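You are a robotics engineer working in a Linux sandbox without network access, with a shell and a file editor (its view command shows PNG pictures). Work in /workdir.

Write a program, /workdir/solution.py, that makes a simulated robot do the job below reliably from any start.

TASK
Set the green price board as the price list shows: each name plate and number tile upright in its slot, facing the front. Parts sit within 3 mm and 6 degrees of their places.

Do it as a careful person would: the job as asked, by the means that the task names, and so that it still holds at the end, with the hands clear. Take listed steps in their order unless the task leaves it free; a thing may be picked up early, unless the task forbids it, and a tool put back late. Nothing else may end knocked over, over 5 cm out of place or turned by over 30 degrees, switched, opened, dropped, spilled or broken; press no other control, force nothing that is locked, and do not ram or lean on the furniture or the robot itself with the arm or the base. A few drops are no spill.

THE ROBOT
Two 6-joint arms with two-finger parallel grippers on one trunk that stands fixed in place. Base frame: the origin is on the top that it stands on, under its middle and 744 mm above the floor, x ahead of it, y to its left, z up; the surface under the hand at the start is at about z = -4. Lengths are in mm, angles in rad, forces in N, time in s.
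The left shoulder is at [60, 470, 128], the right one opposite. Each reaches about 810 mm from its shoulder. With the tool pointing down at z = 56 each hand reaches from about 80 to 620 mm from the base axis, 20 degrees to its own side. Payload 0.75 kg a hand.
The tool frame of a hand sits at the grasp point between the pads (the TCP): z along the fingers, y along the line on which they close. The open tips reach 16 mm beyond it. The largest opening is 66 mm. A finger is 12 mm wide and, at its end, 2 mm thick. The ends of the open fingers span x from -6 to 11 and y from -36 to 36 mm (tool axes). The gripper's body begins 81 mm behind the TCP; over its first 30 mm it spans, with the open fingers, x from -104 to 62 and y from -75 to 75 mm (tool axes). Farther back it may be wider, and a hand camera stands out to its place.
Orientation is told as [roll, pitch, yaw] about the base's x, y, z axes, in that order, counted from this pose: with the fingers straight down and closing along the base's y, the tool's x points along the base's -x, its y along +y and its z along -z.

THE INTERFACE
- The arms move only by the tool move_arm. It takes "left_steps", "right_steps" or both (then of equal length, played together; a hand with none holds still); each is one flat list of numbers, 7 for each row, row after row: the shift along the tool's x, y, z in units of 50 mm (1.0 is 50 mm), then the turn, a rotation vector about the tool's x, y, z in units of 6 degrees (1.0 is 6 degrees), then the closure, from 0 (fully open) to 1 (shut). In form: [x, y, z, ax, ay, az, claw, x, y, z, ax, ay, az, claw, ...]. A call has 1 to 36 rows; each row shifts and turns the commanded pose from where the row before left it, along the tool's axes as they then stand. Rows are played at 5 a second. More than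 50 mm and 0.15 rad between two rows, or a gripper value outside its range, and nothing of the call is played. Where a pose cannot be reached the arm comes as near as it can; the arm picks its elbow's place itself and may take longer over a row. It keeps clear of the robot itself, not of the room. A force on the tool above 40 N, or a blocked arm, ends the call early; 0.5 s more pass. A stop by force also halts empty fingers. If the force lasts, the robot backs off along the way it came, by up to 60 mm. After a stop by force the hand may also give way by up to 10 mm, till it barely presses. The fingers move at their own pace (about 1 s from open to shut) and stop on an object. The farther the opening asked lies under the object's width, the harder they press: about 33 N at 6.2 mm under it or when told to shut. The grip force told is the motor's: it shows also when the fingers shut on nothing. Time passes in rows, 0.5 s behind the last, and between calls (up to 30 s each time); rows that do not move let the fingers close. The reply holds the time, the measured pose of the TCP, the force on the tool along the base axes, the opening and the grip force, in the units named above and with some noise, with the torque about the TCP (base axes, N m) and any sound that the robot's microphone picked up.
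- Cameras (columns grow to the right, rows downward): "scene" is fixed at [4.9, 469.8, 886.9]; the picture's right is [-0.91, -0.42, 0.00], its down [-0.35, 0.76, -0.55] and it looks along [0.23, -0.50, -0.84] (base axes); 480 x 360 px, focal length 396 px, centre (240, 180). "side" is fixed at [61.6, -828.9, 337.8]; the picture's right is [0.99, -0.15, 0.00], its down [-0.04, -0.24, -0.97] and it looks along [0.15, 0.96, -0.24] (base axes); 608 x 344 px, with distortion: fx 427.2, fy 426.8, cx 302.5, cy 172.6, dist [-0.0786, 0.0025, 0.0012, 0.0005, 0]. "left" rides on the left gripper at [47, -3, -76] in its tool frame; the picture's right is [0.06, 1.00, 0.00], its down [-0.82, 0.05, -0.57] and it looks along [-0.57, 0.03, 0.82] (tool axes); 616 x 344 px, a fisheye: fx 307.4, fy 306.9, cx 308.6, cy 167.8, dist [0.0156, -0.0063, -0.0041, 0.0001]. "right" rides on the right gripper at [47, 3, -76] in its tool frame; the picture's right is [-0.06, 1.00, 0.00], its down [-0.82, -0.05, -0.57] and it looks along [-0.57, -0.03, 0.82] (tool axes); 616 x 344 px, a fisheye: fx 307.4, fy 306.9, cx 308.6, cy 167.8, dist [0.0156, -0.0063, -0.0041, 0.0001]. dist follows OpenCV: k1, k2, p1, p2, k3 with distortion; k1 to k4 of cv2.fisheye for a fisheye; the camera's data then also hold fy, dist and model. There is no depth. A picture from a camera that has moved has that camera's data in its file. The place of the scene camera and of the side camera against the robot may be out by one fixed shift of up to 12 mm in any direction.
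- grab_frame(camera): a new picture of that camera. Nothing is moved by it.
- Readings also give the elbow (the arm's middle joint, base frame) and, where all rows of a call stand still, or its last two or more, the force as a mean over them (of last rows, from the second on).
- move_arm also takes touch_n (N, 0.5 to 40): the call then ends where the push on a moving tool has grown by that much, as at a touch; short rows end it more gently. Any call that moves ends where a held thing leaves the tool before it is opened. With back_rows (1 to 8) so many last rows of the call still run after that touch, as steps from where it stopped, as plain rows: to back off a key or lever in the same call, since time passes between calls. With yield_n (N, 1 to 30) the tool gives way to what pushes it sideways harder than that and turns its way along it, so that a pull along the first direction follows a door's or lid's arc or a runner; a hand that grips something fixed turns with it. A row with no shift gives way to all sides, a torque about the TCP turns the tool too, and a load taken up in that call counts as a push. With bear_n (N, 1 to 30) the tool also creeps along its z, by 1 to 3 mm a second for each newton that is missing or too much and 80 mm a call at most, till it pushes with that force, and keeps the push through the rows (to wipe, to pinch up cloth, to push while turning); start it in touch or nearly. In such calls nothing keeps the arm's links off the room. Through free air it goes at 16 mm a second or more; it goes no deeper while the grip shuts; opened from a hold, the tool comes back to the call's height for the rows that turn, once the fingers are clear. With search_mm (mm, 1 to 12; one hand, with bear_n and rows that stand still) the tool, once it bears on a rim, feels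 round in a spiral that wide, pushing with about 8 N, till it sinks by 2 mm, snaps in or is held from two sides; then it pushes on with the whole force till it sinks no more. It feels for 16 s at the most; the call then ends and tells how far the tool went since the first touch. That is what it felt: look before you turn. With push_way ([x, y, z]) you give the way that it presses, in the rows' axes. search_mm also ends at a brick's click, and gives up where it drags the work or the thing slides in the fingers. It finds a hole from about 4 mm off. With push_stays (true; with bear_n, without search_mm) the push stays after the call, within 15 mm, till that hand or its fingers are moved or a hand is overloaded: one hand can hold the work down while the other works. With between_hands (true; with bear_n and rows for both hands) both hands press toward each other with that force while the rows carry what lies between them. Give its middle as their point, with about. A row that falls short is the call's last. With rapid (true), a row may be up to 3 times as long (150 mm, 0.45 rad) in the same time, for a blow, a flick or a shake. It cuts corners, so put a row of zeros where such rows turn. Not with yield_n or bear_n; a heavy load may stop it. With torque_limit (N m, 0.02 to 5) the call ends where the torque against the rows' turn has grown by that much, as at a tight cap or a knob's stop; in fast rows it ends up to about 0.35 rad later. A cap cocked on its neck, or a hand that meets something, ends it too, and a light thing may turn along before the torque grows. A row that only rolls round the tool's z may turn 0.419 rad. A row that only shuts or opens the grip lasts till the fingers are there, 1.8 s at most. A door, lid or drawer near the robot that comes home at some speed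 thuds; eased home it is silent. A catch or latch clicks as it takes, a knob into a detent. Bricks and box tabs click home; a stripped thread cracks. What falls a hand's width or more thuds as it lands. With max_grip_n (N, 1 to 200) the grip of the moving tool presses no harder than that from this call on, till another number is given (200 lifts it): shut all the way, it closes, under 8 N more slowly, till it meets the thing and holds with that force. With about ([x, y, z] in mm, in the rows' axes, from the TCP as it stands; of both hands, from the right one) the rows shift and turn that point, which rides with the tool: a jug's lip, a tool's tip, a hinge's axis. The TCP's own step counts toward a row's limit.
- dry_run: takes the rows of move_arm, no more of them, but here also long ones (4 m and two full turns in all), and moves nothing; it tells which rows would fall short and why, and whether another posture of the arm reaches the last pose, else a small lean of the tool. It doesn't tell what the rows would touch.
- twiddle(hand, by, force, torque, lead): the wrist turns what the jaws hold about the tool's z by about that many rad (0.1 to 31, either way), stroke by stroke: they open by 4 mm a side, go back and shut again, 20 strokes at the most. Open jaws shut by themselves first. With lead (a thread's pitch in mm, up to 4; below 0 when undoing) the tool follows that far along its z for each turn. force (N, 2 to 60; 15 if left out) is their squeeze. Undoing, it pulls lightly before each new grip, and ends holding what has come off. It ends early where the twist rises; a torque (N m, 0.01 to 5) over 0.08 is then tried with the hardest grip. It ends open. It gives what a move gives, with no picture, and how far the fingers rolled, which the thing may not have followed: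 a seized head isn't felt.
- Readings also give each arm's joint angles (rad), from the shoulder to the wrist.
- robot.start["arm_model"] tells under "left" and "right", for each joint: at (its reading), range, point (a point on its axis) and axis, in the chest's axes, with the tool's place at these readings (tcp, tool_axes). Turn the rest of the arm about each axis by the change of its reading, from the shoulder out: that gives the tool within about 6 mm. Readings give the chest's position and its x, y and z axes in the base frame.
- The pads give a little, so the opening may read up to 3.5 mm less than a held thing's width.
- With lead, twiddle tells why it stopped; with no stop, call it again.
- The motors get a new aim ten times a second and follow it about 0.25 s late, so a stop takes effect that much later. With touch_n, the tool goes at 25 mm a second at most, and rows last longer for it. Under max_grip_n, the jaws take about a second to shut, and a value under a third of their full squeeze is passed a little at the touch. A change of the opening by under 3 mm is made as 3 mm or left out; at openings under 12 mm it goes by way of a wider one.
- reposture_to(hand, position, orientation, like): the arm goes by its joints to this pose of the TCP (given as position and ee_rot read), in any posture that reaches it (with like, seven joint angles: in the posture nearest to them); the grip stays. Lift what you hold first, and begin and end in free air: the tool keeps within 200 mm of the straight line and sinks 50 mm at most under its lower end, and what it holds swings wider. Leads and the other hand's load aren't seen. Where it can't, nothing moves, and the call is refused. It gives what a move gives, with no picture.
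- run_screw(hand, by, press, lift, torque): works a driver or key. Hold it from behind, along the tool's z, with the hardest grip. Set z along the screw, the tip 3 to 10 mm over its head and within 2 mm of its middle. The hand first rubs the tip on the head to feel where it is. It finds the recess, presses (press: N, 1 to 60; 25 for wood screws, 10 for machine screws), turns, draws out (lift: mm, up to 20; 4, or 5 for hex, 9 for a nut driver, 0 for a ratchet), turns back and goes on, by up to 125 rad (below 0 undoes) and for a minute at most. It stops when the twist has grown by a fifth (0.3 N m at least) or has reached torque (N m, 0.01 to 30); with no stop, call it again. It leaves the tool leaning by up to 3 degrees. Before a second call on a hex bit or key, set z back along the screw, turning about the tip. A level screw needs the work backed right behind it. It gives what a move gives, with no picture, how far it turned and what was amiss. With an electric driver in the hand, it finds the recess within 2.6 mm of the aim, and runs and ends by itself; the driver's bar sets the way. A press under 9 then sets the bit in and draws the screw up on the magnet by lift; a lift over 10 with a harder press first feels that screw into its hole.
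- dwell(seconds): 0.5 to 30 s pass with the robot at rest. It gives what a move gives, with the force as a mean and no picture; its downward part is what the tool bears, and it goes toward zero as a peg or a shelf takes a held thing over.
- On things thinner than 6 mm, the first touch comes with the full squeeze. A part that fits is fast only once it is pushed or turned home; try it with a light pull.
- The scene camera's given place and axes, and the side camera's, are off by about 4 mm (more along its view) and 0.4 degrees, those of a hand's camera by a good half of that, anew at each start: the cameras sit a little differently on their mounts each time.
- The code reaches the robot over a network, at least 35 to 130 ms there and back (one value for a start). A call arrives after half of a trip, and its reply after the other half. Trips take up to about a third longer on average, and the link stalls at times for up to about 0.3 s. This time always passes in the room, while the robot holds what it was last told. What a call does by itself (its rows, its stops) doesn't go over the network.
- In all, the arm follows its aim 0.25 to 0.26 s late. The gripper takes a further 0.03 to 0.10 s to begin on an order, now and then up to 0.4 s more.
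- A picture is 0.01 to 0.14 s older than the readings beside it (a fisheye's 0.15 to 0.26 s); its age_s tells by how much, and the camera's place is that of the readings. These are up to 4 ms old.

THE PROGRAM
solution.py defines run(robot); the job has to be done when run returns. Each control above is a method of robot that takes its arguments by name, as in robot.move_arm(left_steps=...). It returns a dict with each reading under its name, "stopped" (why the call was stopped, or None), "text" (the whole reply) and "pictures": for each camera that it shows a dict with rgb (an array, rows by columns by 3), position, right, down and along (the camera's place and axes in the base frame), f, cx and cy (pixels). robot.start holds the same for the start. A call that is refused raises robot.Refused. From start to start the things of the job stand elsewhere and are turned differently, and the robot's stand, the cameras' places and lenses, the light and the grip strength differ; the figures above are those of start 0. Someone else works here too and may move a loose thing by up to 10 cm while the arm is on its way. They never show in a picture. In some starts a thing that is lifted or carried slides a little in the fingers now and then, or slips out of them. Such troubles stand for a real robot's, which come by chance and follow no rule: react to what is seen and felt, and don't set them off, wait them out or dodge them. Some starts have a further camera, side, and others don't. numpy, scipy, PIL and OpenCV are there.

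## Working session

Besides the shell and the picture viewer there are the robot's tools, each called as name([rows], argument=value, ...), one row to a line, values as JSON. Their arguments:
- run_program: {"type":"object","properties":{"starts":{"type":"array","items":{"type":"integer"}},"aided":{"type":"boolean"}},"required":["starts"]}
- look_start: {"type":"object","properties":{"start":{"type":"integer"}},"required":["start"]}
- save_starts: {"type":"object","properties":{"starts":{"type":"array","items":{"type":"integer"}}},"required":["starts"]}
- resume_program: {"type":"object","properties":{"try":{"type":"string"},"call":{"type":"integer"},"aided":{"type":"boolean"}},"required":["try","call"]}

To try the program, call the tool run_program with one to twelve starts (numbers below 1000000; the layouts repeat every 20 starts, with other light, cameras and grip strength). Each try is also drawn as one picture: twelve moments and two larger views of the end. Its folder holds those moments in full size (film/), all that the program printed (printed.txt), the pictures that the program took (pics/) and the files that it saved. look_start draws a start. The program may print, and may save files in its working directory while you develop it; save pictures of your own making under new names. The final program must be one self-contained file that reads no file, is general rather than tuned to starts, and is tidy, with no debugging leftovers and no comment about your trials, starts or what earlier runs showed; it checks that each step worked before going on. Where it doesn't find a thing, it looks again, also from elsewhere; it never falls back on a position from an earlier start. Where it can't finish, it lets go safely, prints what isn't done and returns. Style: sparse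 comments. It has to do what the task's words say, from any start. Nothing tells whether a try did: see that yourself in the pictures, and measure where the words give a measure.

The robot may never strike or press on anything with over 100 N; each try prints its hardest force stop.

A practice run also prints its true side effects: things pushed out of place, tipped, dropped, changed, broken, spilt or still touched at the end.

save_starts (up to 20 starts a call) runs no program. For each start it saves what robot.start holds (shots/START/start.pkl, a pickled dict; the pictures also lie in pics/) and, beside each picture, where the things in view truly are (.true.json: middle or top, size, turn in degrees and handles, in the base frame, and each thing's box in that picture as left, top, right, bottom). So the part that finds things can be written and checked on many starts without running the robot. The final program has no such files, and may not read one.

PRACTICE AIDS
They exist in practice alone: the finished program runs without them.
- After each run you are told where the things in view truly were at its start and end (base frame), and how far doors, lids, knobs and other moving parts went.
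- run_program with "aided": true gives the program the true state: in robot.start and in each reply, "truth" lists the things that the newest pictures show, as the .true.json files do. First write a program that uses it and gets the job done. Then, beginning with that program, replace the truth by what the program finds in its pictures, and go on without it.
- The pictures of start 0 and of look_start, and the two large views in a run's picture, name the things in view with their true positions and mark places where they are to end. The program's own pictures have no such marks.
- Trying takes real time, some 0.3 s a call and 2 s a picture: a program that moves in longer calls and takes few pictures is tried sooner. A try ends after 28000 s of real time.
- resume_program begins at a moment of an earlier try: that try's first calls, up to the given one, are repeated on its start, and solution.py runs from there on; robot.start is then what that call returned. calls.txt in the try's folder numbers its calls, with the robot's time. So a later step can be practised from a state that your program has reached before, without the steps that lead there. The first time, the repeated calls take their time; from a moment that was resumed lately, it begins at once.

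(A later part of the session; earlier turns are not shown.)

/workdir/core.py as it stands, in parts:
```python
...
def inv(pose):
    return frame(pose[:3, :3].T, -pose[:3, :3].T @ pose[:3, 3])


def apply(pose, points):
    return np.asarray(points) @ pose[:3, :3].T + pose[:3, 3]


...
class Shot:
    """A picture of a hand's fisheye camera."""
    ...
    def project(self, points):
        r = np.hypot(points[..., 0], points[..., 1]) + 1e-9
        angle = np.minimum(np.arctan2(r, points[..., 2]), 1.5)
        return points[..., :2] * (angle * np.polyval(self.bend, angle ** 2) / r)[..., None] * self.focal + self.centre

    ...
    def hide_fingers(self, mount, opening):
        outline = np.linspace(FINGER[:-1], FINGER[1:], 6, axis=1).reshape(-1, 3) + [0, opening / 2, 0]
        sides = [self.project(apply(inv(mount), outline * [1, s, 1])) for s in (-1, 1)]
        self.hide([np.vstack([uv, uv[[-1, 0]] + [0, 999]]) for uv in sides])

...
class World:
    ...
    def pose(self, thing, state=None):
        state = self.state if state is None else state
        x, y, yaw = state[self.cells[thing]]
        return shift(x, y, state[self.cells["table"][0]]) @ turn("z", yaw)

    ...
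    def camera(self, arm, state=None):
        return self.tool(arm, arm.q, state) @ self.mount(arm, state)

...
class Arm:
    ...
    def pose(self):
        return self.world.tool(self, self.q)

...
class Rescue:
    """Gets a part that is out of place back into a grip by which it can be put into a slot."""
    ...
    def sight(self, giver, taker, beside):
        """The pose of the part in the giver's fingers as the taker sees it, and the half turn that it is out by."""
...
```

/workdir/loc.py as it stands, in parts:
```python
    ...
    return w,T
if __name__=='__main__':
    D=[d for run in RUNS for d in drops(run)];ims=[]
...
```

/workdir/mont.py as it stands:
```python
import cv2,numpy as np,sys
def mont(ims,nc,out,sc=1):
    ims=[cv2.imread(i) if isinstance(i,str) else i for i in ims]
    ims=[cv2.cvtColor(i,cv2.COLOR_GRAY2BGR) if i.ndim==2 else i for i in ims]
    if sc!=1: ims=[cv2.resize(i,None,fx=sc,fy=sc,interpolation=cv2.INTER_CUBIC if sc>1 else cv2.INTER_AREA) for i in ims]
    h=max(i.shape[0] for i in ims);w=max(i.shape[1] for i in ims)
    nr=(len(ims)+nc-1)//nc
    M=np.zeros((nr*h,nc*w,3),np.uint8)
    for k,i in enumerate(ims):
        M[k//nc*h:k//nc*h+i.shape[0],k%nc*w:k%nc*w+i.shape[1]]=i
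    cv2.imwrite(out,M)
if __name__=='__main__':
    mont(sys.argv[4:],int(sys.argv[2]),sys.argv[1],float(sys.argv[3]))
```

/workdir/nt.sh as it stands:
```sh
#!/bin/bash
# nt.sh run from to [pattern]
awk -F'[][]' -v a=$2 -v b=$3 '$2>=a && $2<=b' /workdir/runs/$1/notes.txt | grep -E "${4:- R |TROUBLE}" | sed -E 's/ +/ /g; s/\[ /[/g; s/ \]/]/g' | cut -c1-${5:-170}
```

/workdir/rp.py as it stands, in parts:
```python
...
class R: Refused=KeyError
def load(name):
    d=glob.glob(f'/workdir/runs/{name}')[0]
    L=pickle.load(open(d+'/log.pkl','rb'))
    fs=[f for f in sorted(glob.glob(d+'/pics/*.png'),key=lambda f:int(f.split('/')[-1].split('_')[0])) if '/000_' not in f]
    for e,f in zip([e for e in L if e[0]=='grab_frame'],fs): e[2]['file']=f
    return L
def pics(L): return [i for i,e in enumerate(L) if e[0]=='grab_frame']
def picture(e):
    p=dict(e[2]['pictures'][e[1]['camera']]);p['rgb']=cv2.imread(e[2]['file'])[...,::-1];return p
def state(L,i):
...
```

run_program(starts=[40,41,44,46,48,49], aided=true)

```text
start 40: the program ran to its end; ended at 681 s after 352 calls; force stops 0; side effects: none; picture: runs/022_start40/film.png
truly, at the start (base frame, mm): price board middle [312.0, 19.0, 54.0], turned -99.0 degrees; kiwi name plate middle [369.0, 284.0, 57.0], turned -96.0 degrees; number zero tile middle [247.0, -206.0, 27.0], turned -106.0 degrees; number seven tile middle [323.0, -275.0, 47.0], turned -106.0 degrees; number five tile middle [266.0, -307.0, 37.0], turned -106.0 degrees; avocado name plate middle [232.0, 298.0, 27.0], turned -96.0 degrees; number one tile middle [222.0, -294.0, 27.0], turned -106.0 degrees; number four tile middle [279.0, -262.0, 37.0], turned -106.0 degrees; number eight tile middle [311.0, -319.0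, 47.0], turned -106.0 degrees; lime name plate middle [278.0, 293.0, 37.0], turned -96.0 degrees; number zero tile middle [234.0, -250.0, 27.0], turned -106.0 degrees; number five tile middle [254.0, -351.0, 37.0], turned -106.0 degrees; number nine tile middle [298.0, -363.0, 47.0], turned -106.0 degrees; price list middle [525.0, 81.0, 127.0], turned -96.0 degrees; lemon name plate middle [323.0, 288.0, 47.0], turned -96.0 degrees; number six tile middle [335.0, -230.0, 47.0], turned -106.0 degrees
truly, at the end (base frame, mm): price board middle [312.0, 19.0, 54.0], turned -99.0 degrees; kiwi name plate middle [276.0, 112.0, 32.0], turned -99.0 degrees; number zero tile middle [247.0, -206.0, 27.0], turned -106.0 degrees; number seven tile middle [323.0, -275.0, 47.0], turned -106.0 degrees; number five tile middle [266.0, -307.0, 37.0], turned -106.0 degrees; avocado name plate middle [325.0, 104.0, 64.0], turned -99.0 degrees; number one tile middle [308.0, -10.0, 64.0], turned -99.0 degrees; number four tile middle [299.0, -65.0, 64.0], turned -99.0 degrees; number eight tile middle [293.0, -108.0, 64.0], turned -99.0 degrees; lime name plate middle [281.0, 293.0, 37.0], turned -96.0 degrees; number zero tile middle [234.0, -249.0, 27.0], turned -106.0 degrees; number five tile middle [254.0, -351.0, 37.0], turned -106.0 degrees; number nine tile middle [298.0, -363.0, 47.0], turned -106.0 degrees; price list middle [525.0, 81.0, 127.0], turned -96.0 degrees; lemon name plate middle [323.0, 288.0, 47.0], turned -96.0 degrees; plate holder middle [300.0, 291.0, 18.0], turned -96.0 degrees
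calls 353 cpu 72

start 41: the program ran to its end; ended at 824 s after 356 calls; force stops 0; side effects: none; picture: runs/022_start41/film.png
truly, at the start (base frame, mm): price board middle [268.0, 47.0, 53.0], turned -109.0 degrees; kiwi name plate middle [379.0, 380.0, 56.0], turned -78.0 degrees; number zero tile middle [93.0, -187.0, 26.0], turned -84.0 degrees; number seven tile middle [190.0, -222.0, 46.0], turned -84.0 degrees; number five tile middle [149.0, -273.0, 36.0], turned -84.0 degrees; avocado name plate middle [244.0, 351.0, 26.0], turned -78.0 degrees; number one tile middle [103.0, -278.0, 26.0], turned -84.0 degrees; number four tile middle [144.0, -228.0, 36.0], turned -84.0 degrees; number eight tile middle [195.0, -268.0, 46.0], turned -84.0 degrees; lime name plate middle [289.0, 360.0, 36.0], turned -78.0 degrees; number zero tile middle [98.0, -233.0, 26.0], turned -84.0 degrees; number five tile middle [154.0, -319.0, 36.0], turned -84.0 degrees; number nine tile middle [200.0, -314.0, 46.0], turned -84.0 degrees; price list middle [512.0, -39.0, 126.0], turned -95.0 degrees; number six tile middle [184.0, -177.0, 46.0], turned -84.0 degrees; tile holder middle [147.0, -250.0, 12.0], turned -84.0 degrees
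truly, at the end (base frame, mm): price board middle [268.0, 47.0, 53.0], turned -109.0 degrees; kiwi name plate middle [249.0, 144.0, 31.0], turned -109.0 degrees; number zero tile middle [93.0, -187.0, 26.0], turned -83.0 degrees; number seven tile middle [190.0, -222.0, 46.0], turned -83.0 degrees; number five tile middle [149.0, -273.0, 36.0], turned -83.0 degrees; avocado name plate middle [296.0, 128.0, 63.0], turned -109.0 degrees; number one tile middle [259.0, 18.0, 63.0], turned -108.0 degrees; number four tile middle [241.0, -34.0, 63.0], turned -109.0 degrees; number eight tile middle [227.0, -75.0, 63.0], turned -109.0 degrees; lime name plate middle [286.0, 359.0, 36.0], turned -78.0 degrees; number zero tile middle [98.0, -233.0, 26.0], turned -83.0 degrees; number five tile middle [154.0, -319.0, 36.0], turned -83.0 degrees; number nine tile middle [200.0, -314.0, 46.0], turned -83.0 degrees; lemon name plate middle [338.0, 371.0, 46.0], turned -78.0 degrees; plate holder middle [312.0, 365.0, 17.0], turned -78.0 degrees; price list middle [512.0, -39.0, 126.0], turned -95.0 degrees
128 advance [5] it is not seated
231 advance [0] it slipped from the fingers
calls 357 cpu 95

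start 44: the program ran to its end; ended at 785 s after 356 calls; force stops 0; side effects: none; picture: runs/022_start44/film.png
truly, at the start (base frame, mm): price board middle [280.0, 62.0, 51.0], turned -75.0 degrees; kiwi name plate middle [368.0, 355.0, 54.0], turned -114.0 degrees; number zero tile middle [301.0, -168.0, 24.0], turned -104.0 degrees; number seven tile middle [380.0, -235.0, 44.0], turned -104.0 degrees; number five tile middle [324.0, -268.0, 34.0], turned -104.0 degrees; avocado name plate middle [242.0, 411.0, 24.0], turned -114.0 degrees; number one tile middle [279.0, -258.0, 24.0], turned -104.0 degrees; number four tile middle [335.0, -224.0, 34.0], turned -104.0 degrees; number eight tile middle [369.0, -279.0, 44.0], turned -104.0 degrees; lime name plate middle [284.0, 393.0, 34.0], turned -114.0 degrees; number zero tile middle [290.0, -213.0, 24.0], turned -104.0 degrees; number five tile middle [313.0, -313.0, 34.0], turned -104.0 degrees; number nine tile middle [358.0, -324.0, 44.0], turned -104.0 degrees; price list middle [538.0, 88.0, 124.0], turned -96.0 degrees; number three tile middle [346.0, -179.0, 34.0], turned -104.0 degrees; number six tile middle [390.0, -190.0, 44.0], turned -104.0 degrees
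truly, at the end (base frame, mm): price board middle [280.0, 62.0, 51.0], turned -75.0 degrees; kiwi name plate middle [210.0, 132.0, 29.0], turned -75.0 degrees; number zero tile middle [336.0, 45.0, 93.0], turned -75.0 degrees; number seven tile middle [379.0, -235.0, 44.0], turned -104.0 degrees; number five tile middle [349.0, -8.0, 93.0], turned -75.0 degrees; avocado name plate middle [242.0, 411.0, 24.0], turned -114.0 degrees; number one tile middle [279.0, -257.0, 24.0], turned -104.0 degrees; number four tile middle [335.0, -224.0, 34.0], turned -104.0 degrees; number eight tile middle [312.0, -62.0, 61.0], turned -75.0 degrees; lime name plate middle [307.0, 157.0, 93.0], turned -75.0 degrees; number zero tile middle [290.0, -213.0, 24.0], turned -104.0 degrees; number five tile middle [313.0, -313.0, 34.0], turned -104.0 degrees; number nine tile middle [358.0, -324.0, 44.0], turned -104.0 degrees; price list middle [538.0, 88.0, 124.0], turned -96.0 degrees; number three tile middle [349.0, -179.0, 34.0], turned -104.0 degrees; lemon name plate middle [326.0, 374.0, 44.0], turned -114.0 degrees
calls 357 cpu 77

start 46: the program ran to its end; ended at 1346 s after 548 calls; force stops 0; side effects: none; picture: runs/022_start46/film.png
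truly, at the start (base frame, mm): price board middle [401.0, 8.0, 53.0], turned -88.0 degrees; kiwi name plate middle [327.0, 356.0, 56.0], turned -49.0 degrees; number zero tile middle [304.0, -276.0, 26.0], turned -71.0 degrees; number seven tile middle [406.0, -289.0, 46.0], turned -71.0 degrees; number five tile middle [378.0, -348.0, 36.0], turned -71.0 degrees; avocado name plate middle [222.0, 267.0, 26.0], turned -49.0 degrees; number one tile middle [335.0, -363.0, 26.0], turned -71.0 degrees; number four tile middle [363.0, -305.0, 36.0], turned -71.0 degrees; number eight tile middle [421.0, -333.0, 46.0], turned -71.0 degrees; lime name plate middle [257.0, 297.0, 36.0], turned -49.0 degrees; number zero tile middle [319.0, -320.0, 26.0], turned -71.0 degrees; number five tile middle [393.0, -391.0, 36.0], turned -71.0 degrees; number nine tile middle [437.0, -376.0, 46.0], turned -71.0 degrees; number three tile middle [348.0, -261.0, 36.0], turned -71.0 degrees; number six tile middle [391.0, -246.0, 46.0], turned -71.0 degrees; tile holder middle [370.0, -326.0, 12.0], turned -71.0 degrees
truly, at the end (base frame, mm): price board middle [401.0, 8.0, 53.0], turned -88.0 degrees; kiwi name plate middle [348.0, 92.0, 31.0], turned -88.0 degrees; number zero tile middle [304.0, -277.0, 26.0], turned -71.0 degrees; number seven tile middle [406.0, -289.0, 46.0], turned -71.0 degrees; number five tile middle [356.0, -121.0, 31.0], turned -88.0 degrees; avocado name plate middle [398.0, 94.0, 63.0], turned -88.0 degrees; number one tile middle [403.0, -22.0, 63.0], turned -88.0 degrees; number four tile middle [363.0, -305.0, 36.0], turned -71.0 degrees; number eight tile middle [422.0, -333.0, 46.0], turned -71.0 degrees; lime name plate middle [257.0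, 297.0, 36.0], turned -49.0 degrees; number zero tile middle [319.0, -320.0, 26.0], turned -71.0 degrees; number five tile middle [390.0, -392.0, 36.0], turned -71.0 degrees; number nine tile middle [455.0, -118.0, 95.0], turned -88.0 degrees; price list middle [598.0, 151.0, 125.0], turned -82.0 degrees; lemon name plate middle [289.0, 325.0, 46.0], turned -49.0 degrees; number six tile middle [391.0, -246.0, 46.0], turned -71.0 degrees
80 advance [3] it slipped from the fingers
280 advance [11] right arm: right hand out of reach, approached as far as the arm can
452 advance [4] it slipped from the fingers
478 advance [4] it slipped from the fingers
calls 549 cpu 126

start 48: the program ran to its end; ended at 2123 s after 819 calls; force stops 0; side effects: none; picture: runs/022_start48/film.png
truly, at the start (base frame, mm): price board middle [307.0, -20.0, 55.0], turned -90.0 degrees; kiwi name plate middle [278.0, 243.0, 58.0], turned -93.0 degrees; number zero tile middle [295.0, -275.0, 28.0], turned -115.0 degrees; number seven tile middle [359.0, -355.0, 48.0], turned -115.0 degrees; number five tile middle [298.0, -377.0, 38.0], turned -115.0 degrees; avocado name plate middle [140.0, 250.0, 28.0], turned -93.0 degrees; number one tile middle [256.0, -358.0, 28.0], turned -115.0 degrees; number four tile middle [317.0, -336.0, 38.0], turned -115.0 degrees; number eight tile middle [339.0, -397.0, 48.0], turned -115.0 degrees; lime name plate middle [186.0, 248.0, 38.0], turned -93.0 degrees; number zero tile middle [275.0, -316.0, 28.0], turned -115.0 degrees; number five tile middle [278.0, -419.0, 38.0], turned -115.0 degrees; number nine tile middle [320.0, -439.0, 48.0], turned -115.0 degrees; number six tile middle [378.0, -313.0, 48.0],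 turned -115.0 degrees; number two tile middle [237.0, -400.0, 28.0], turned -115.0 degrees; tile holder middle [307.0, -357.0, 14.0], turned -115.0 degrees
truly, at the end (base frame, mm): price board middle [307.0, -20.0, 55.0], turned -90.0 degrees; kiwi name plate middle [278.0, 244.0, 58.0], turned -93.0 degrees; number zero tile middle [295.0, -275.0, 28.0], turned -115.0 degrees; number seven tile middle [359.0, -355.0, 48.0], turned -115.0 degrees; number five tile middle [357.0, -106.0, 97.0], turned -90.0 degrees; avocado name plate middle [307.0, 65.0, 65.0], turned -90.0 degrees; number one tile middle [256.0, -358.0, 28.0], turned -115.0 degrees; number four tile middle [317.0, -336.0, 38.0], turned -115.0 degrees; number eight tile middle [339.0, -397.0, 48.0], turned -115.0 degrees; lime name plate middle [270.0, 65.0, 40.0], turned 90.0 degrees; number zero tile middle [275.0, -316.0, 28.0], turned -115.0 degrees; number five tile middle [257.0, -148.0, 33.0], turned -90.0 degrees; number nine tile middle [357.0, -148.0, 97.0], turned -90.0 degrees; lemon name plate middle [232.0, 245.0, 48.0], turned -93.0 degrees; plate holder middle [209.0, 247.0, 19.0], turned -93.0 degrees; number two tile middle [236.0, -400.0, 28.0], turned -115.0 degrees
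164 advance [3] the fingers missed it
180 advance [3] the fingers missed it
190 advance [3] something is in the way
200 advance [3] something is in the way
784 advance [8] a fallen part cannot be gripped
793 advance [8] a fallen part cannot be gripped
802 advance [8] a fallen part cannot be gripped
811 advance [8] a fallen part cannot be gripped
820 advance [8] a fallen part cannot be gripped
FAILED 820
calls 820 cpu 289

start 49: the program ran to its end; ended at 1479 s after 688 calls; force stops 0; side effects: none; picture: runs/022_start49/film.png
truly, at the start (base frame, mm): price board middle [246.0, 67.0, 56.0], turned -78.0 degrees; kiwi name plate middle [378.0, 427.0, 59.0], turned -74.0 degrees; number zero tile middle [259.0, -163.0, 29.0], turned -84.0 degrees; number seven tile middle [355.0, -199.0, 49.0], turned -84.0 degrees; number five tile middle [314.0, -250.0, 39.0], turned -84.0 degrees; avocado name plate middle [246.0, 388.0, 29.0], turned -74.0 degrees; number one tile middle [268.0, -254.0, 29.0], turned -84.0 degrees; number four tile middle [309.0, -204.0, 39.0], turned -84.0 degrees; number eight tile middle [359.0, -245.0, 49.0], turned -84.0 degrees; lime name plate middle [290.0, 401.0, 39.0], turned -74.0 degrees; number zero tile middle [263.0, -209.0, 29.0], turned -84.0 degrees; number five tile middle [318.0, -296.0, 39.0], turned -84.0 degrees; number nine tile middle [364.0, -291.0, 49.0], turned -84.0 degrees; number six tile middle [350.0, -154.0, 49.0], turned -84.0 degrees; number three tile middle [304.0, -158.0, 39.0], turned -84.0 degrees; tile holder middle [311.0, -227.0, 15.0], turned -84.0 degrees
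truly, at the end (base frame, mm): 
317 advance [0] the fingers missed it
375 advance [0] the fingers missed it
433 advance [0] the fingers missed it
492 advance [0] the fingers missed it
548 advance [0] the fingers missed it
607 advance [0] the fingers missed it
FAILED 630
calls 689 cpu 218
```

```bash
cd /workdir && grep -h "R END" runs/022_*/notes.txt | sed -E 's/ +/ /g; s/up\[[^]]*\]//' | awk '{print $1,$4,$(NF-6),$(NF-5),$(NF-4),$(NF-2)}' | paste -sd' ' ; ./nt.sh 022_start48 140 260 | grep -v way_round | cut -c1-140; echo;  ./nt.sh 022_start48 420 560 | grep -v way_round | cut -c1-140
```

```text
[104] True 1. -1. ] 0 [162] True 2.8 0.6 -0.9] 0 [218] True 3.1 0.6 -0.9] 0 [284] True 2.9 1. -1.3] 0 [352] True 2.3 0.9 -1.2] 0 [135] True 2.2 3.2 -0.3] 0 [155] True 2.5 3. -0.3] 0 [175] True 3.2 1.7 -0.3] 0 [288] True 1.3 2.4 -0.5] 0 [356] True 0.6 2.8 -0.6] 0 [126] True [-0.2 1. -0.6] 0 [189] True 0.4 -1. ] 1 [252] True 1.8 -1. ] 0 [336] True [-2. 0.1 -0.7] 0 [356] True [-1.9 0.3 -0.8] 0 [149] True [-2. 2.1 -1.2] 0 [228] True [-1.5 1.6 -1.4] 0 [313] True [-2.2 2.5 -1.3] 0 [407] True 1.8 -1. ] 0 [548] True [-3.3 2.6 -0.7] 0 [265] True [-2.3 -0.8 -1.4] 0 [352] True [-1.8 -1.3 -1.4] 0 [448] True [-2. -1.1 -1.3] 0 [517] True [-1.2 -1.9 -1.4] 0 [819] False [-51.1 -2.2 -33.3] 0 [99] True 4.6 1.9 -0.2] 0 [173] True 4.8 1.9 -0.2] 0 [237] True 4.7 1.3 -0.3] 0 [629] False 138.1 34.3] tilt yaw [688] True 159.5 98.5] tilt yaw
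[151] creep R miss [-0.3 0.1 -0.5] F[-0.2 -0.6 1.8]
[152] seize R left o50.9 False pad [0.5 -2.5 26.] F[-1. 1.5 1.1]
[158] sight R off [-1.4 -0.1 -8.3 -2. -1.5 -8.8] [217.2 2.5 312.8] tilt 152 yaw -74 up[0.1 -0.5 -0.9] true number five [2.8 -3.5 -8.8] tilt 
[163] attempt TROUBLE advance [3] the fingers missed it
[170] sight R off [-3. 0.9 -8. -0.5 0.8 -9.6] [215.6 2.9 314.] tilt 150 yaw -75 up[0.2 -0.5 -0.9] true number five [3.4 -5.9 -7.] tilt 151 y
[179] attempt TROUBLE advance [3] the fingers missed it
[186] sight R off [-6.5 3.3 -9. 0.7 2.5 -9.1] [212. 5.8 313.6] tilt 149 yaw -77 up[0.2 -0.5 -0.9] true number five [7. -8.8 -6.6] tilt 151 y
[189] attempt TROUBLE advance [3] something is in the way
[196] sight R off [-4.6 4.7 -7.1 1. 3.1 -0.5] [214.1 4.9 313.9] tilt 148 yaw -85 up[0.1 -0.5 -0.9] true number five [6.9 -6.9 -3.9] tilt 151
[199] attempt TROUBLE advance [3] something is in the way
[206] sight R off [1.4 1.1 7.6 -1. 0.5 -2.6] [223.8 0.5 308.2] tilt 150 yaw -81 up[0.1 -0.5 -0.9] true number five [-4.8 -1.5 5.8] tilt 150 
[210] seize R right o4.8 False pad [-0.5 0. 16.5] F[-1.6 -2.1 -0.7]
[218] sight R off [0. 0. -0. -0. 0. -0.] [320. 0.4 311.4] tilt 45 yaw -90 up[0.7 0. 0.7] true number five [-1. -7.4 -5.4] tilt 45 yaw -90.0
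[223] seize R left o4.8 True pad [1.5 0. 36.] F[3.1 -3.6 3.2]
[250] seize R right o4.8 True pad [-0.2 0. 30.5] F[0.7 1. -0.3]

[431] seize R right o4.8 True pad [0.5 -0. 31.3] F[-4.7 -6.2 -1.1]
[448] R END True [359. -146.9 98.3] tilt 0 yaw -90 up[0. 0. 1.] true number nine [-2. -1.1 -1.3] tilt 0 yaw -90.0
[456] seize R left o4.8 True pad [-40.4 0. 34.8] F[0. 0.8 4.4]
[459] R DROP 0.6945035832739314
[467] R locate 4.6 [191.8 59.7 -0.3] tilt 91 yaw -83 up[0. -1. -0.] true avocado name [-0.8 -1.7 -1.7] tilt 90 yaw -84.0
[476] R locate 15.3 [191.4 59.4 -1.1] tilt 90 yaw -84 up[0. 1. 0.] true avocado name [-0.4 -1.4 -0.9] tilt 90 yaw -84.0
[476] picks R 57 left span 52.0 upright False pad [-54. 0. 26.] z [0. -1. 0.] room 3
[487] creep R miss [-0.1 -1.1 -3.5] F[-0.6 3.4 15.2]
[488] seize R left o50.9 False pad [-54.6 3.5 26.] F[0.1 0.5 14.6]
[494] sight R off [0.1 1.4 -1.9 -0.7 0.9 0.3] [220.9 1.7 308.6] tilt 68 yaw -6 up[-0.9 0.3 0.4] true avocado name [0.1 -3.7 -1.6] tilt 68 ya
[497] seize R right o4.8 True pad [40.7 0. 35.3] F[0. -1.4 1.]
[517] R END True [308.2 66.9 66.4] tilt 0 yaw -90 up[0. 0. 1.] true avocado name [-1.2 -1.9 -1.4] tilt 0 yaw -90.0
[525] seize R left o4.8 True pad [-40.4 0. 34.3] F[-0.4 -0.3 2.5]
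[528] R DROP 0.5369456214949515
[536] R locate 0.6 [276.1 12.7 46.6] tilt 30 yaw 90 up[-0. 0.5 0.9] true lime name pl [-1.1 -1.7 -0.6] tilt 152 yaw 90.0
[545] R locate 5.1 [276.2 12.4 45.5] tilt 30 yaw 90 up[-0. 0.5 0.9] true lime name pl [-1.2 -1.4 0.5] tilt 152 yaw 90.0
[545] picks R 0 
[558] creep R miss [-3.2 0.2 -4.4] F[1.4 -1.5 8.7]
[560] drag R True to [276.2 32.4 45.5]
```

```bash
cd /workdir && ./nt.sh 022_start49 255 380 | grep -v way_round | cut -c1-140; echo; ./nt.sh 022_start41 118 137 " R |TROUBLE|edge_on"; echo; ./nt.sh 022_start46 272 281 " R |TROUBLE|glide|move_arm" 200;  ./nt.sh 022_start46 440 480 " R |TROUBLE" | grep -v way_round
```

```text
[256] R locate 0.1 [341.5 138.9 24.2] tilt 3 yaw -75 up[0. -0. 1.] None
[281] R locate 2.5 [421.6 -537.5 23.2] tilt 3 yaw -171 up[-0. -0. 1.] None
[290] R locate 5.2 [443.8 -554.2 19.8] tilt 179 yaw 9 up[0. -0. -1.] None
[290] picks R 389 right span 6.0 upright False pad [-57. 0. 8.] z [0. 0. -1.] room 3
[313] creep R miss [0.1 -0. 0.6] F[0.5 -0.4 1.6]
[316] attempt TROUBLE advance [0] the fingers missed it
[324] R locate 2.4 [447. -560.1 21.] tilt 180 yaw -175 up[0. -0. -1.] None
[338] creep R miss [-0. 1. -0.1] F[1.8 -0.9 -0.6]
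[340] drag R True to [453.9 -541.3 21.]
[348] R locate 2.4 [459. -555.5 21.1] tilt 0 yaw -176 up[-0. -0. 1.] None
[348] picks R 409 right span 6.0 upright False pad [-57. 0. 8.] z [0. 0. -1.] room 3
[371] creep R miss [-0.6 -0.3 -0.2] F[1.2 -0.2 1.3]
[374] attempt TROUBLE advance [0] the fingers missed it

[127] edge_on False [0.2 -0.1] 0.1 True
[127] attempt TROUBLE advance [5] it is not seated
[135] R locate 1.4 [256.5 15.4 63.9] tilt 179 yaw 70 up[-0. 0. -1.] true number one t [2.5 3.6 -0.9] tilt 0 yaw -108.0
[135] way_round R [1.2 -0.3 0.1 -0.7] False
[135] R END True [256.8 15.8 63.3] tilt 0 yaw -109 up[0. 0. 1.] true number one t [2.2 3.2 -0.3] tilt 0 yaw -108.0

[273] seize R left o4.9 False pad [-0.8 -0. 14.7] F[2.7 -2.3 1.4]
[275] glide right to [322.3 -65.9 358.6] miss [-1.7 -0.7 -0.8] F[0.8 2.3 -1.3] o64.9
[276] glide right to [300. -520. 290.] miss [-1.2 3.2 2.] F[0. 0.2 2.] o64.9
[278] glide left to [323.2 18.5 310.] miss [-4.8 -0.5 0.3] F[0.6 -4.4 0.8] o4.9
[279] move_arm ['right hand out of reach, approached as far as the arm can: row 30 (row 30: joint 5 at its end (1 is at the shoulder); short by 10.0 mm and 0.105 rad)']
[279] attempt TROUBLE advance [11] right arm: right hand out of reach, approached as far as the arm can
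[280] glide right to [300. -520. 290.] miss [-4.1 0.8 1.] F[3.5 -0.4 2.2] o64.9
[281] glide left to [323.2 18.5 310.] miss [-1.9 -0.4 1.3] F[1.9 -3.9 -0.8] o4.9
[448] creep R miss [-0.4 1.1 -3.3] F[-1.5 0.8 9.2]
[449] seize R left o51.0 False pad [1.4 -2.9 26.] F[1.7 3.8 15.2]
[451] attempt TROUBLE advance [4] it slipped from the fingers
[459] R locate 7.2 [202.3 135.2 -2.8] tilt 90 yaw 95 up[0. 1. 0.] true avocado name [-2.3 1.8 -1.2] tilt 90 yaw -84.0
[459] picks R 351 left span 52.0 upright False pad [0. 0. 26.] z [0. 1. -0.] room 3
[474] creep R miss [-0.3 0.1 -2.7] F[-0.8 2.9 14.4]
[475] seize R left o51.0 False pad [0.5 -2.6 26.] F[-1.1 4.8 12.]
[477] attempt TROUBLE advance [4] it slipped from the fingers
```

```bash
cd /workdir && cat > sg.py <<'E'
from rp import *
import re
def wire(im,sh,view,part,col,sc=1,off=(0,0)):
    c=part.corners
    for a in range(8):
        for b in range(a):
            if (c[a]!=c[b]).sum()==1:
                uv=sh.project(apply(view,np.linspace(c[a],c[b],8)))-off
                cv2.polylines(im,[np.round(((uv+.5)*sc-.5)*8).astype(np.int32)],False,col,1,cv2.LINE_AA,3)
def cases(pat):
    for d in sorted(glob.glob('/workdir/runs/'+pat)):
        ii=[int(re.match(r'\[(\d+)',l)[1]) for l in open(d+'/notes.txt') if '] sight' in l]
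        if ii:
            L=load(d.split('/')[-1])
            for i in ii: yield d[-11:],L,i
if __name__=='__main__':
    ims=[]
    for r,L,i in cases(sys.argv[1]):
        w,arms=state(L,i);t=arms[L[i][1]['camera']];g=[a for a in arms.values() if a is not t][0]
        if g.part.width>50 and len(sys.argv)<3: continue
        sh=Shot(picture(L[i]));sh.hide_fingers(t.mount,t.opening)
        t.travel=t.glide=lambda *a:None;t.shoot=lambda:sh
        j=R();j.world=w;re_=Rescue(j,g.part,None);re_.way_round=lambda v:None
        v0=inv(w.camera(t))@g.pose()@g.hold
        v=inv(w.camera(t))@re_.sight(g,t,np.eye(4))[0]
        u=np.round(sh.project(apply(v0,[0,0,26])));off=u-[99.5,89.5]
        im=cv2.getRectSubPix((255*(sh.rgb[...,::-1]/255)**.8).astype(np.uint8),(200,180),tuple(map(float,u)))
        wire(im,sh,v,g.part,(0,255,0),1,off);cv2.putText(im,f'{r[-2:]}:{i}',(2,12),0,.4,(0,255,255));ims.append(im)
    mont(ims,8,'v/m.png',1)
E
python3 sg.py '02[12]_*'
```

```text
(no output)
```

View /workdir/v/m.png

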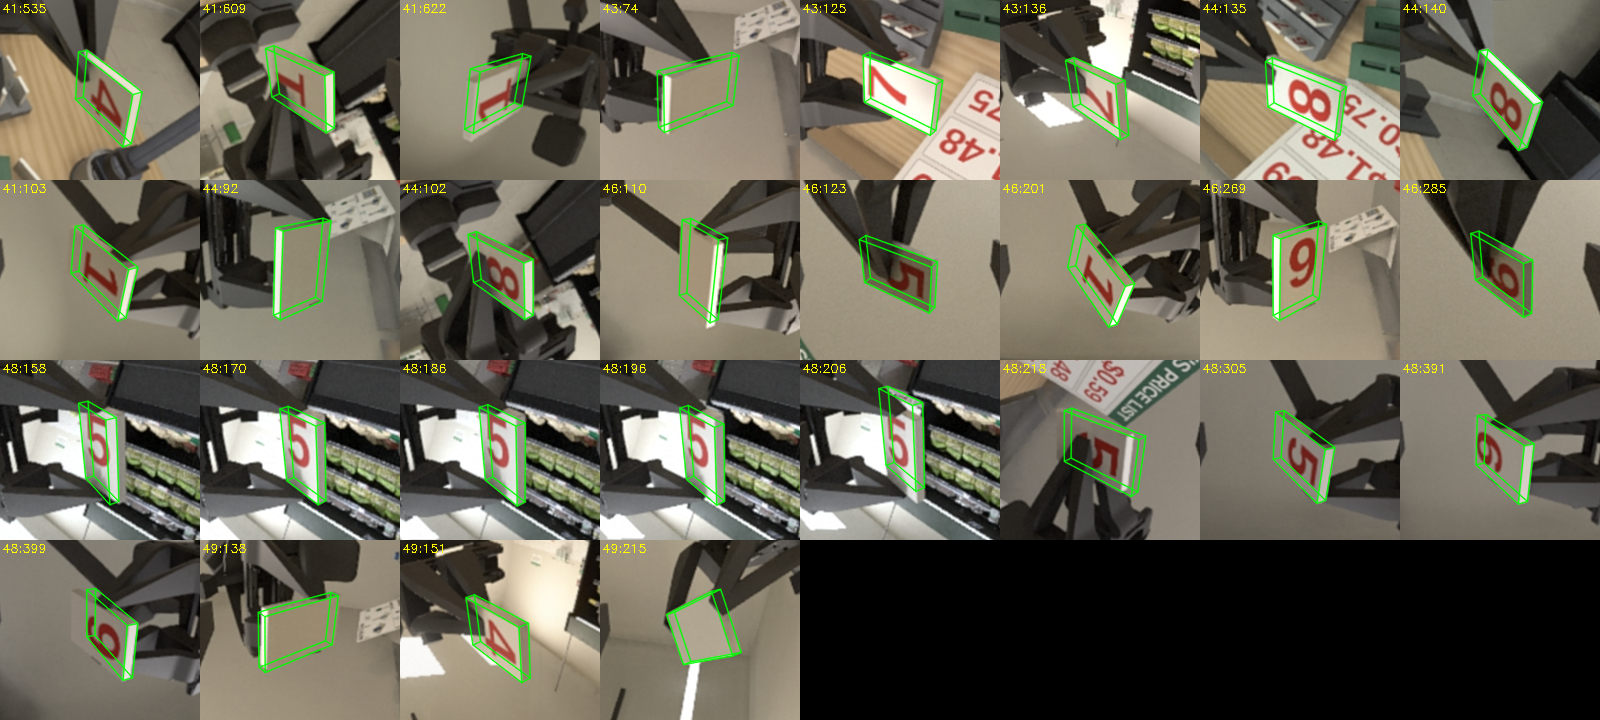

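```bash
cd /workdir && cat > pv.py <<'E'
from rp import *
ims=[]
for a in sys.argv[1:]:
    if not a.isdigit(): L=load(a);P=pics(L);continue
    i=min(P,key=lambda j:abs(j-int(a)));im=cv2.imread(L[i][2]['file']);cv2.putText(im,str(i),(2,14),0,.5,(0,255,255));ims.append(im)
mont(ims,3,'/workdir/v/m.png',.8)
E
python3 pv.py 022_start48 541 545 568 650 700 780 022_start49 250 254 256; ./nt.sh 022_start48 545 790 "drag|locate" 120 | sed -E 's/up\[[^]]*\]//; s/true lime name pl//' | head -14;  ./nt.sh 022_start49 240 256 " R |glide" 100
```

```text
[545] R locate 5.1 [276.2 12.4 45.5] tilt 30 yaw 90   [-1.2 -1.4 0.5] tilt 152 yaw 90.0
[560] drag R True to [276.2 32.4 45.5]
[568] R locate 4.1 [274.3 28.5 46.4] tilt 27 yaw -88   [-1.3 -1.5 -0.4] tilt 153 yaw 92.
[583] drag R True to [281.1 47.3 46.4]
[591] R locate 4.0 [276.1 34.4 45.3] tilt 29 yaw 90   [-1.1 -2.4 0.7] tilt 152 yaw 90.0
[605] drag R True to [272.6 54.1 45.3]
[613] R locate 4.3 [274.5 49.2 45.4] tilt 29 yaw -88   [-1.5 -2.2 0.6] tilt 152 yaw 91.0
[624] drag R True to [274.5 29.2 45.4]
[632] R locate 4.3 [276. 39. 45.6] tilt 150 yaw -90   [-1. -2. 0.4] tilt 152 yaw 90.0
[643] drag R True to [276. 19. 45.6]
[652] R locate 4.2 [276.2 22.3 45.3] tilt 30 yaw -90   [-1.2 -1.3 0.7] tilt 152 yaw 90.0
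[666] drag R True to [272.7 42. 45.3]
[676] R locate 4.3 [274.9 34.6 45.6] tilt 29 yaw -88   [-0.9 -2.6 0.4] tilt 152 yaw 91.0
[691] drag R True to [271.5 54.3 45.6]
[240] glide left to [362.2 461.5 158.3] miss [0.6 -0.3 0.2] F[-3.4 -0.2 -1.3] o65.9
[242] glide left to [362.6 461.3 112.3] miss [-0.2 0.7 -0.9] F[0.2 0.4 3.] o21.9
[244] glide left to [362.6 461.3 78.3] miss [-0.5 0.1 -0.1] F[0.3 0.5 2.3] o21.9
[245] seize R left o4.9 True pad [-40.8 0. 34.6] F[0.3 0.2 1.2]
[246] glide left to [363. 461.2 102.9] miss [0.4 -0.9 2.2] F[-0.5 0.2 -3.2] o4.9
[247] glide left to [280.8 342.1 207.2] miss [-2. -0.3 1.] F[3.4 -1.5 1.] o4.9
[248] glide left to [266.8 360.8 216.2] miss [0.8 -0.1 -0.2] F[0.5 0.3 -1.8] o20.0
[248] R DROP 0.4630797730872781
[249] glide left to [381.9 362.6 173.9] miss [-0.9 0.6 0.1] F[0.8 -0.3 2.7] o65.9
[251] glide left to [262.6 441.5 173.9] miss [0.4 0.2 -0.3] F[3.1 -1.5 -0.4] o65.9
[253] glide left to [194.9 325.2 156.1] miss [1. 1.1 -0.1] F[1. 0.5 2.5] o65.9
[255] glide left to [303. 243.3 173.9] miss [-0.2 -1.6 1.] F[-2. 3. -0.7] o65.9
[256] R locate 0.1 [341.5 138.9 24.2] tilt 3 yaw -75 up[0. -0. 1.] None
[256] way_round R [0.1 -0.1 -0.1 0.1] True
```

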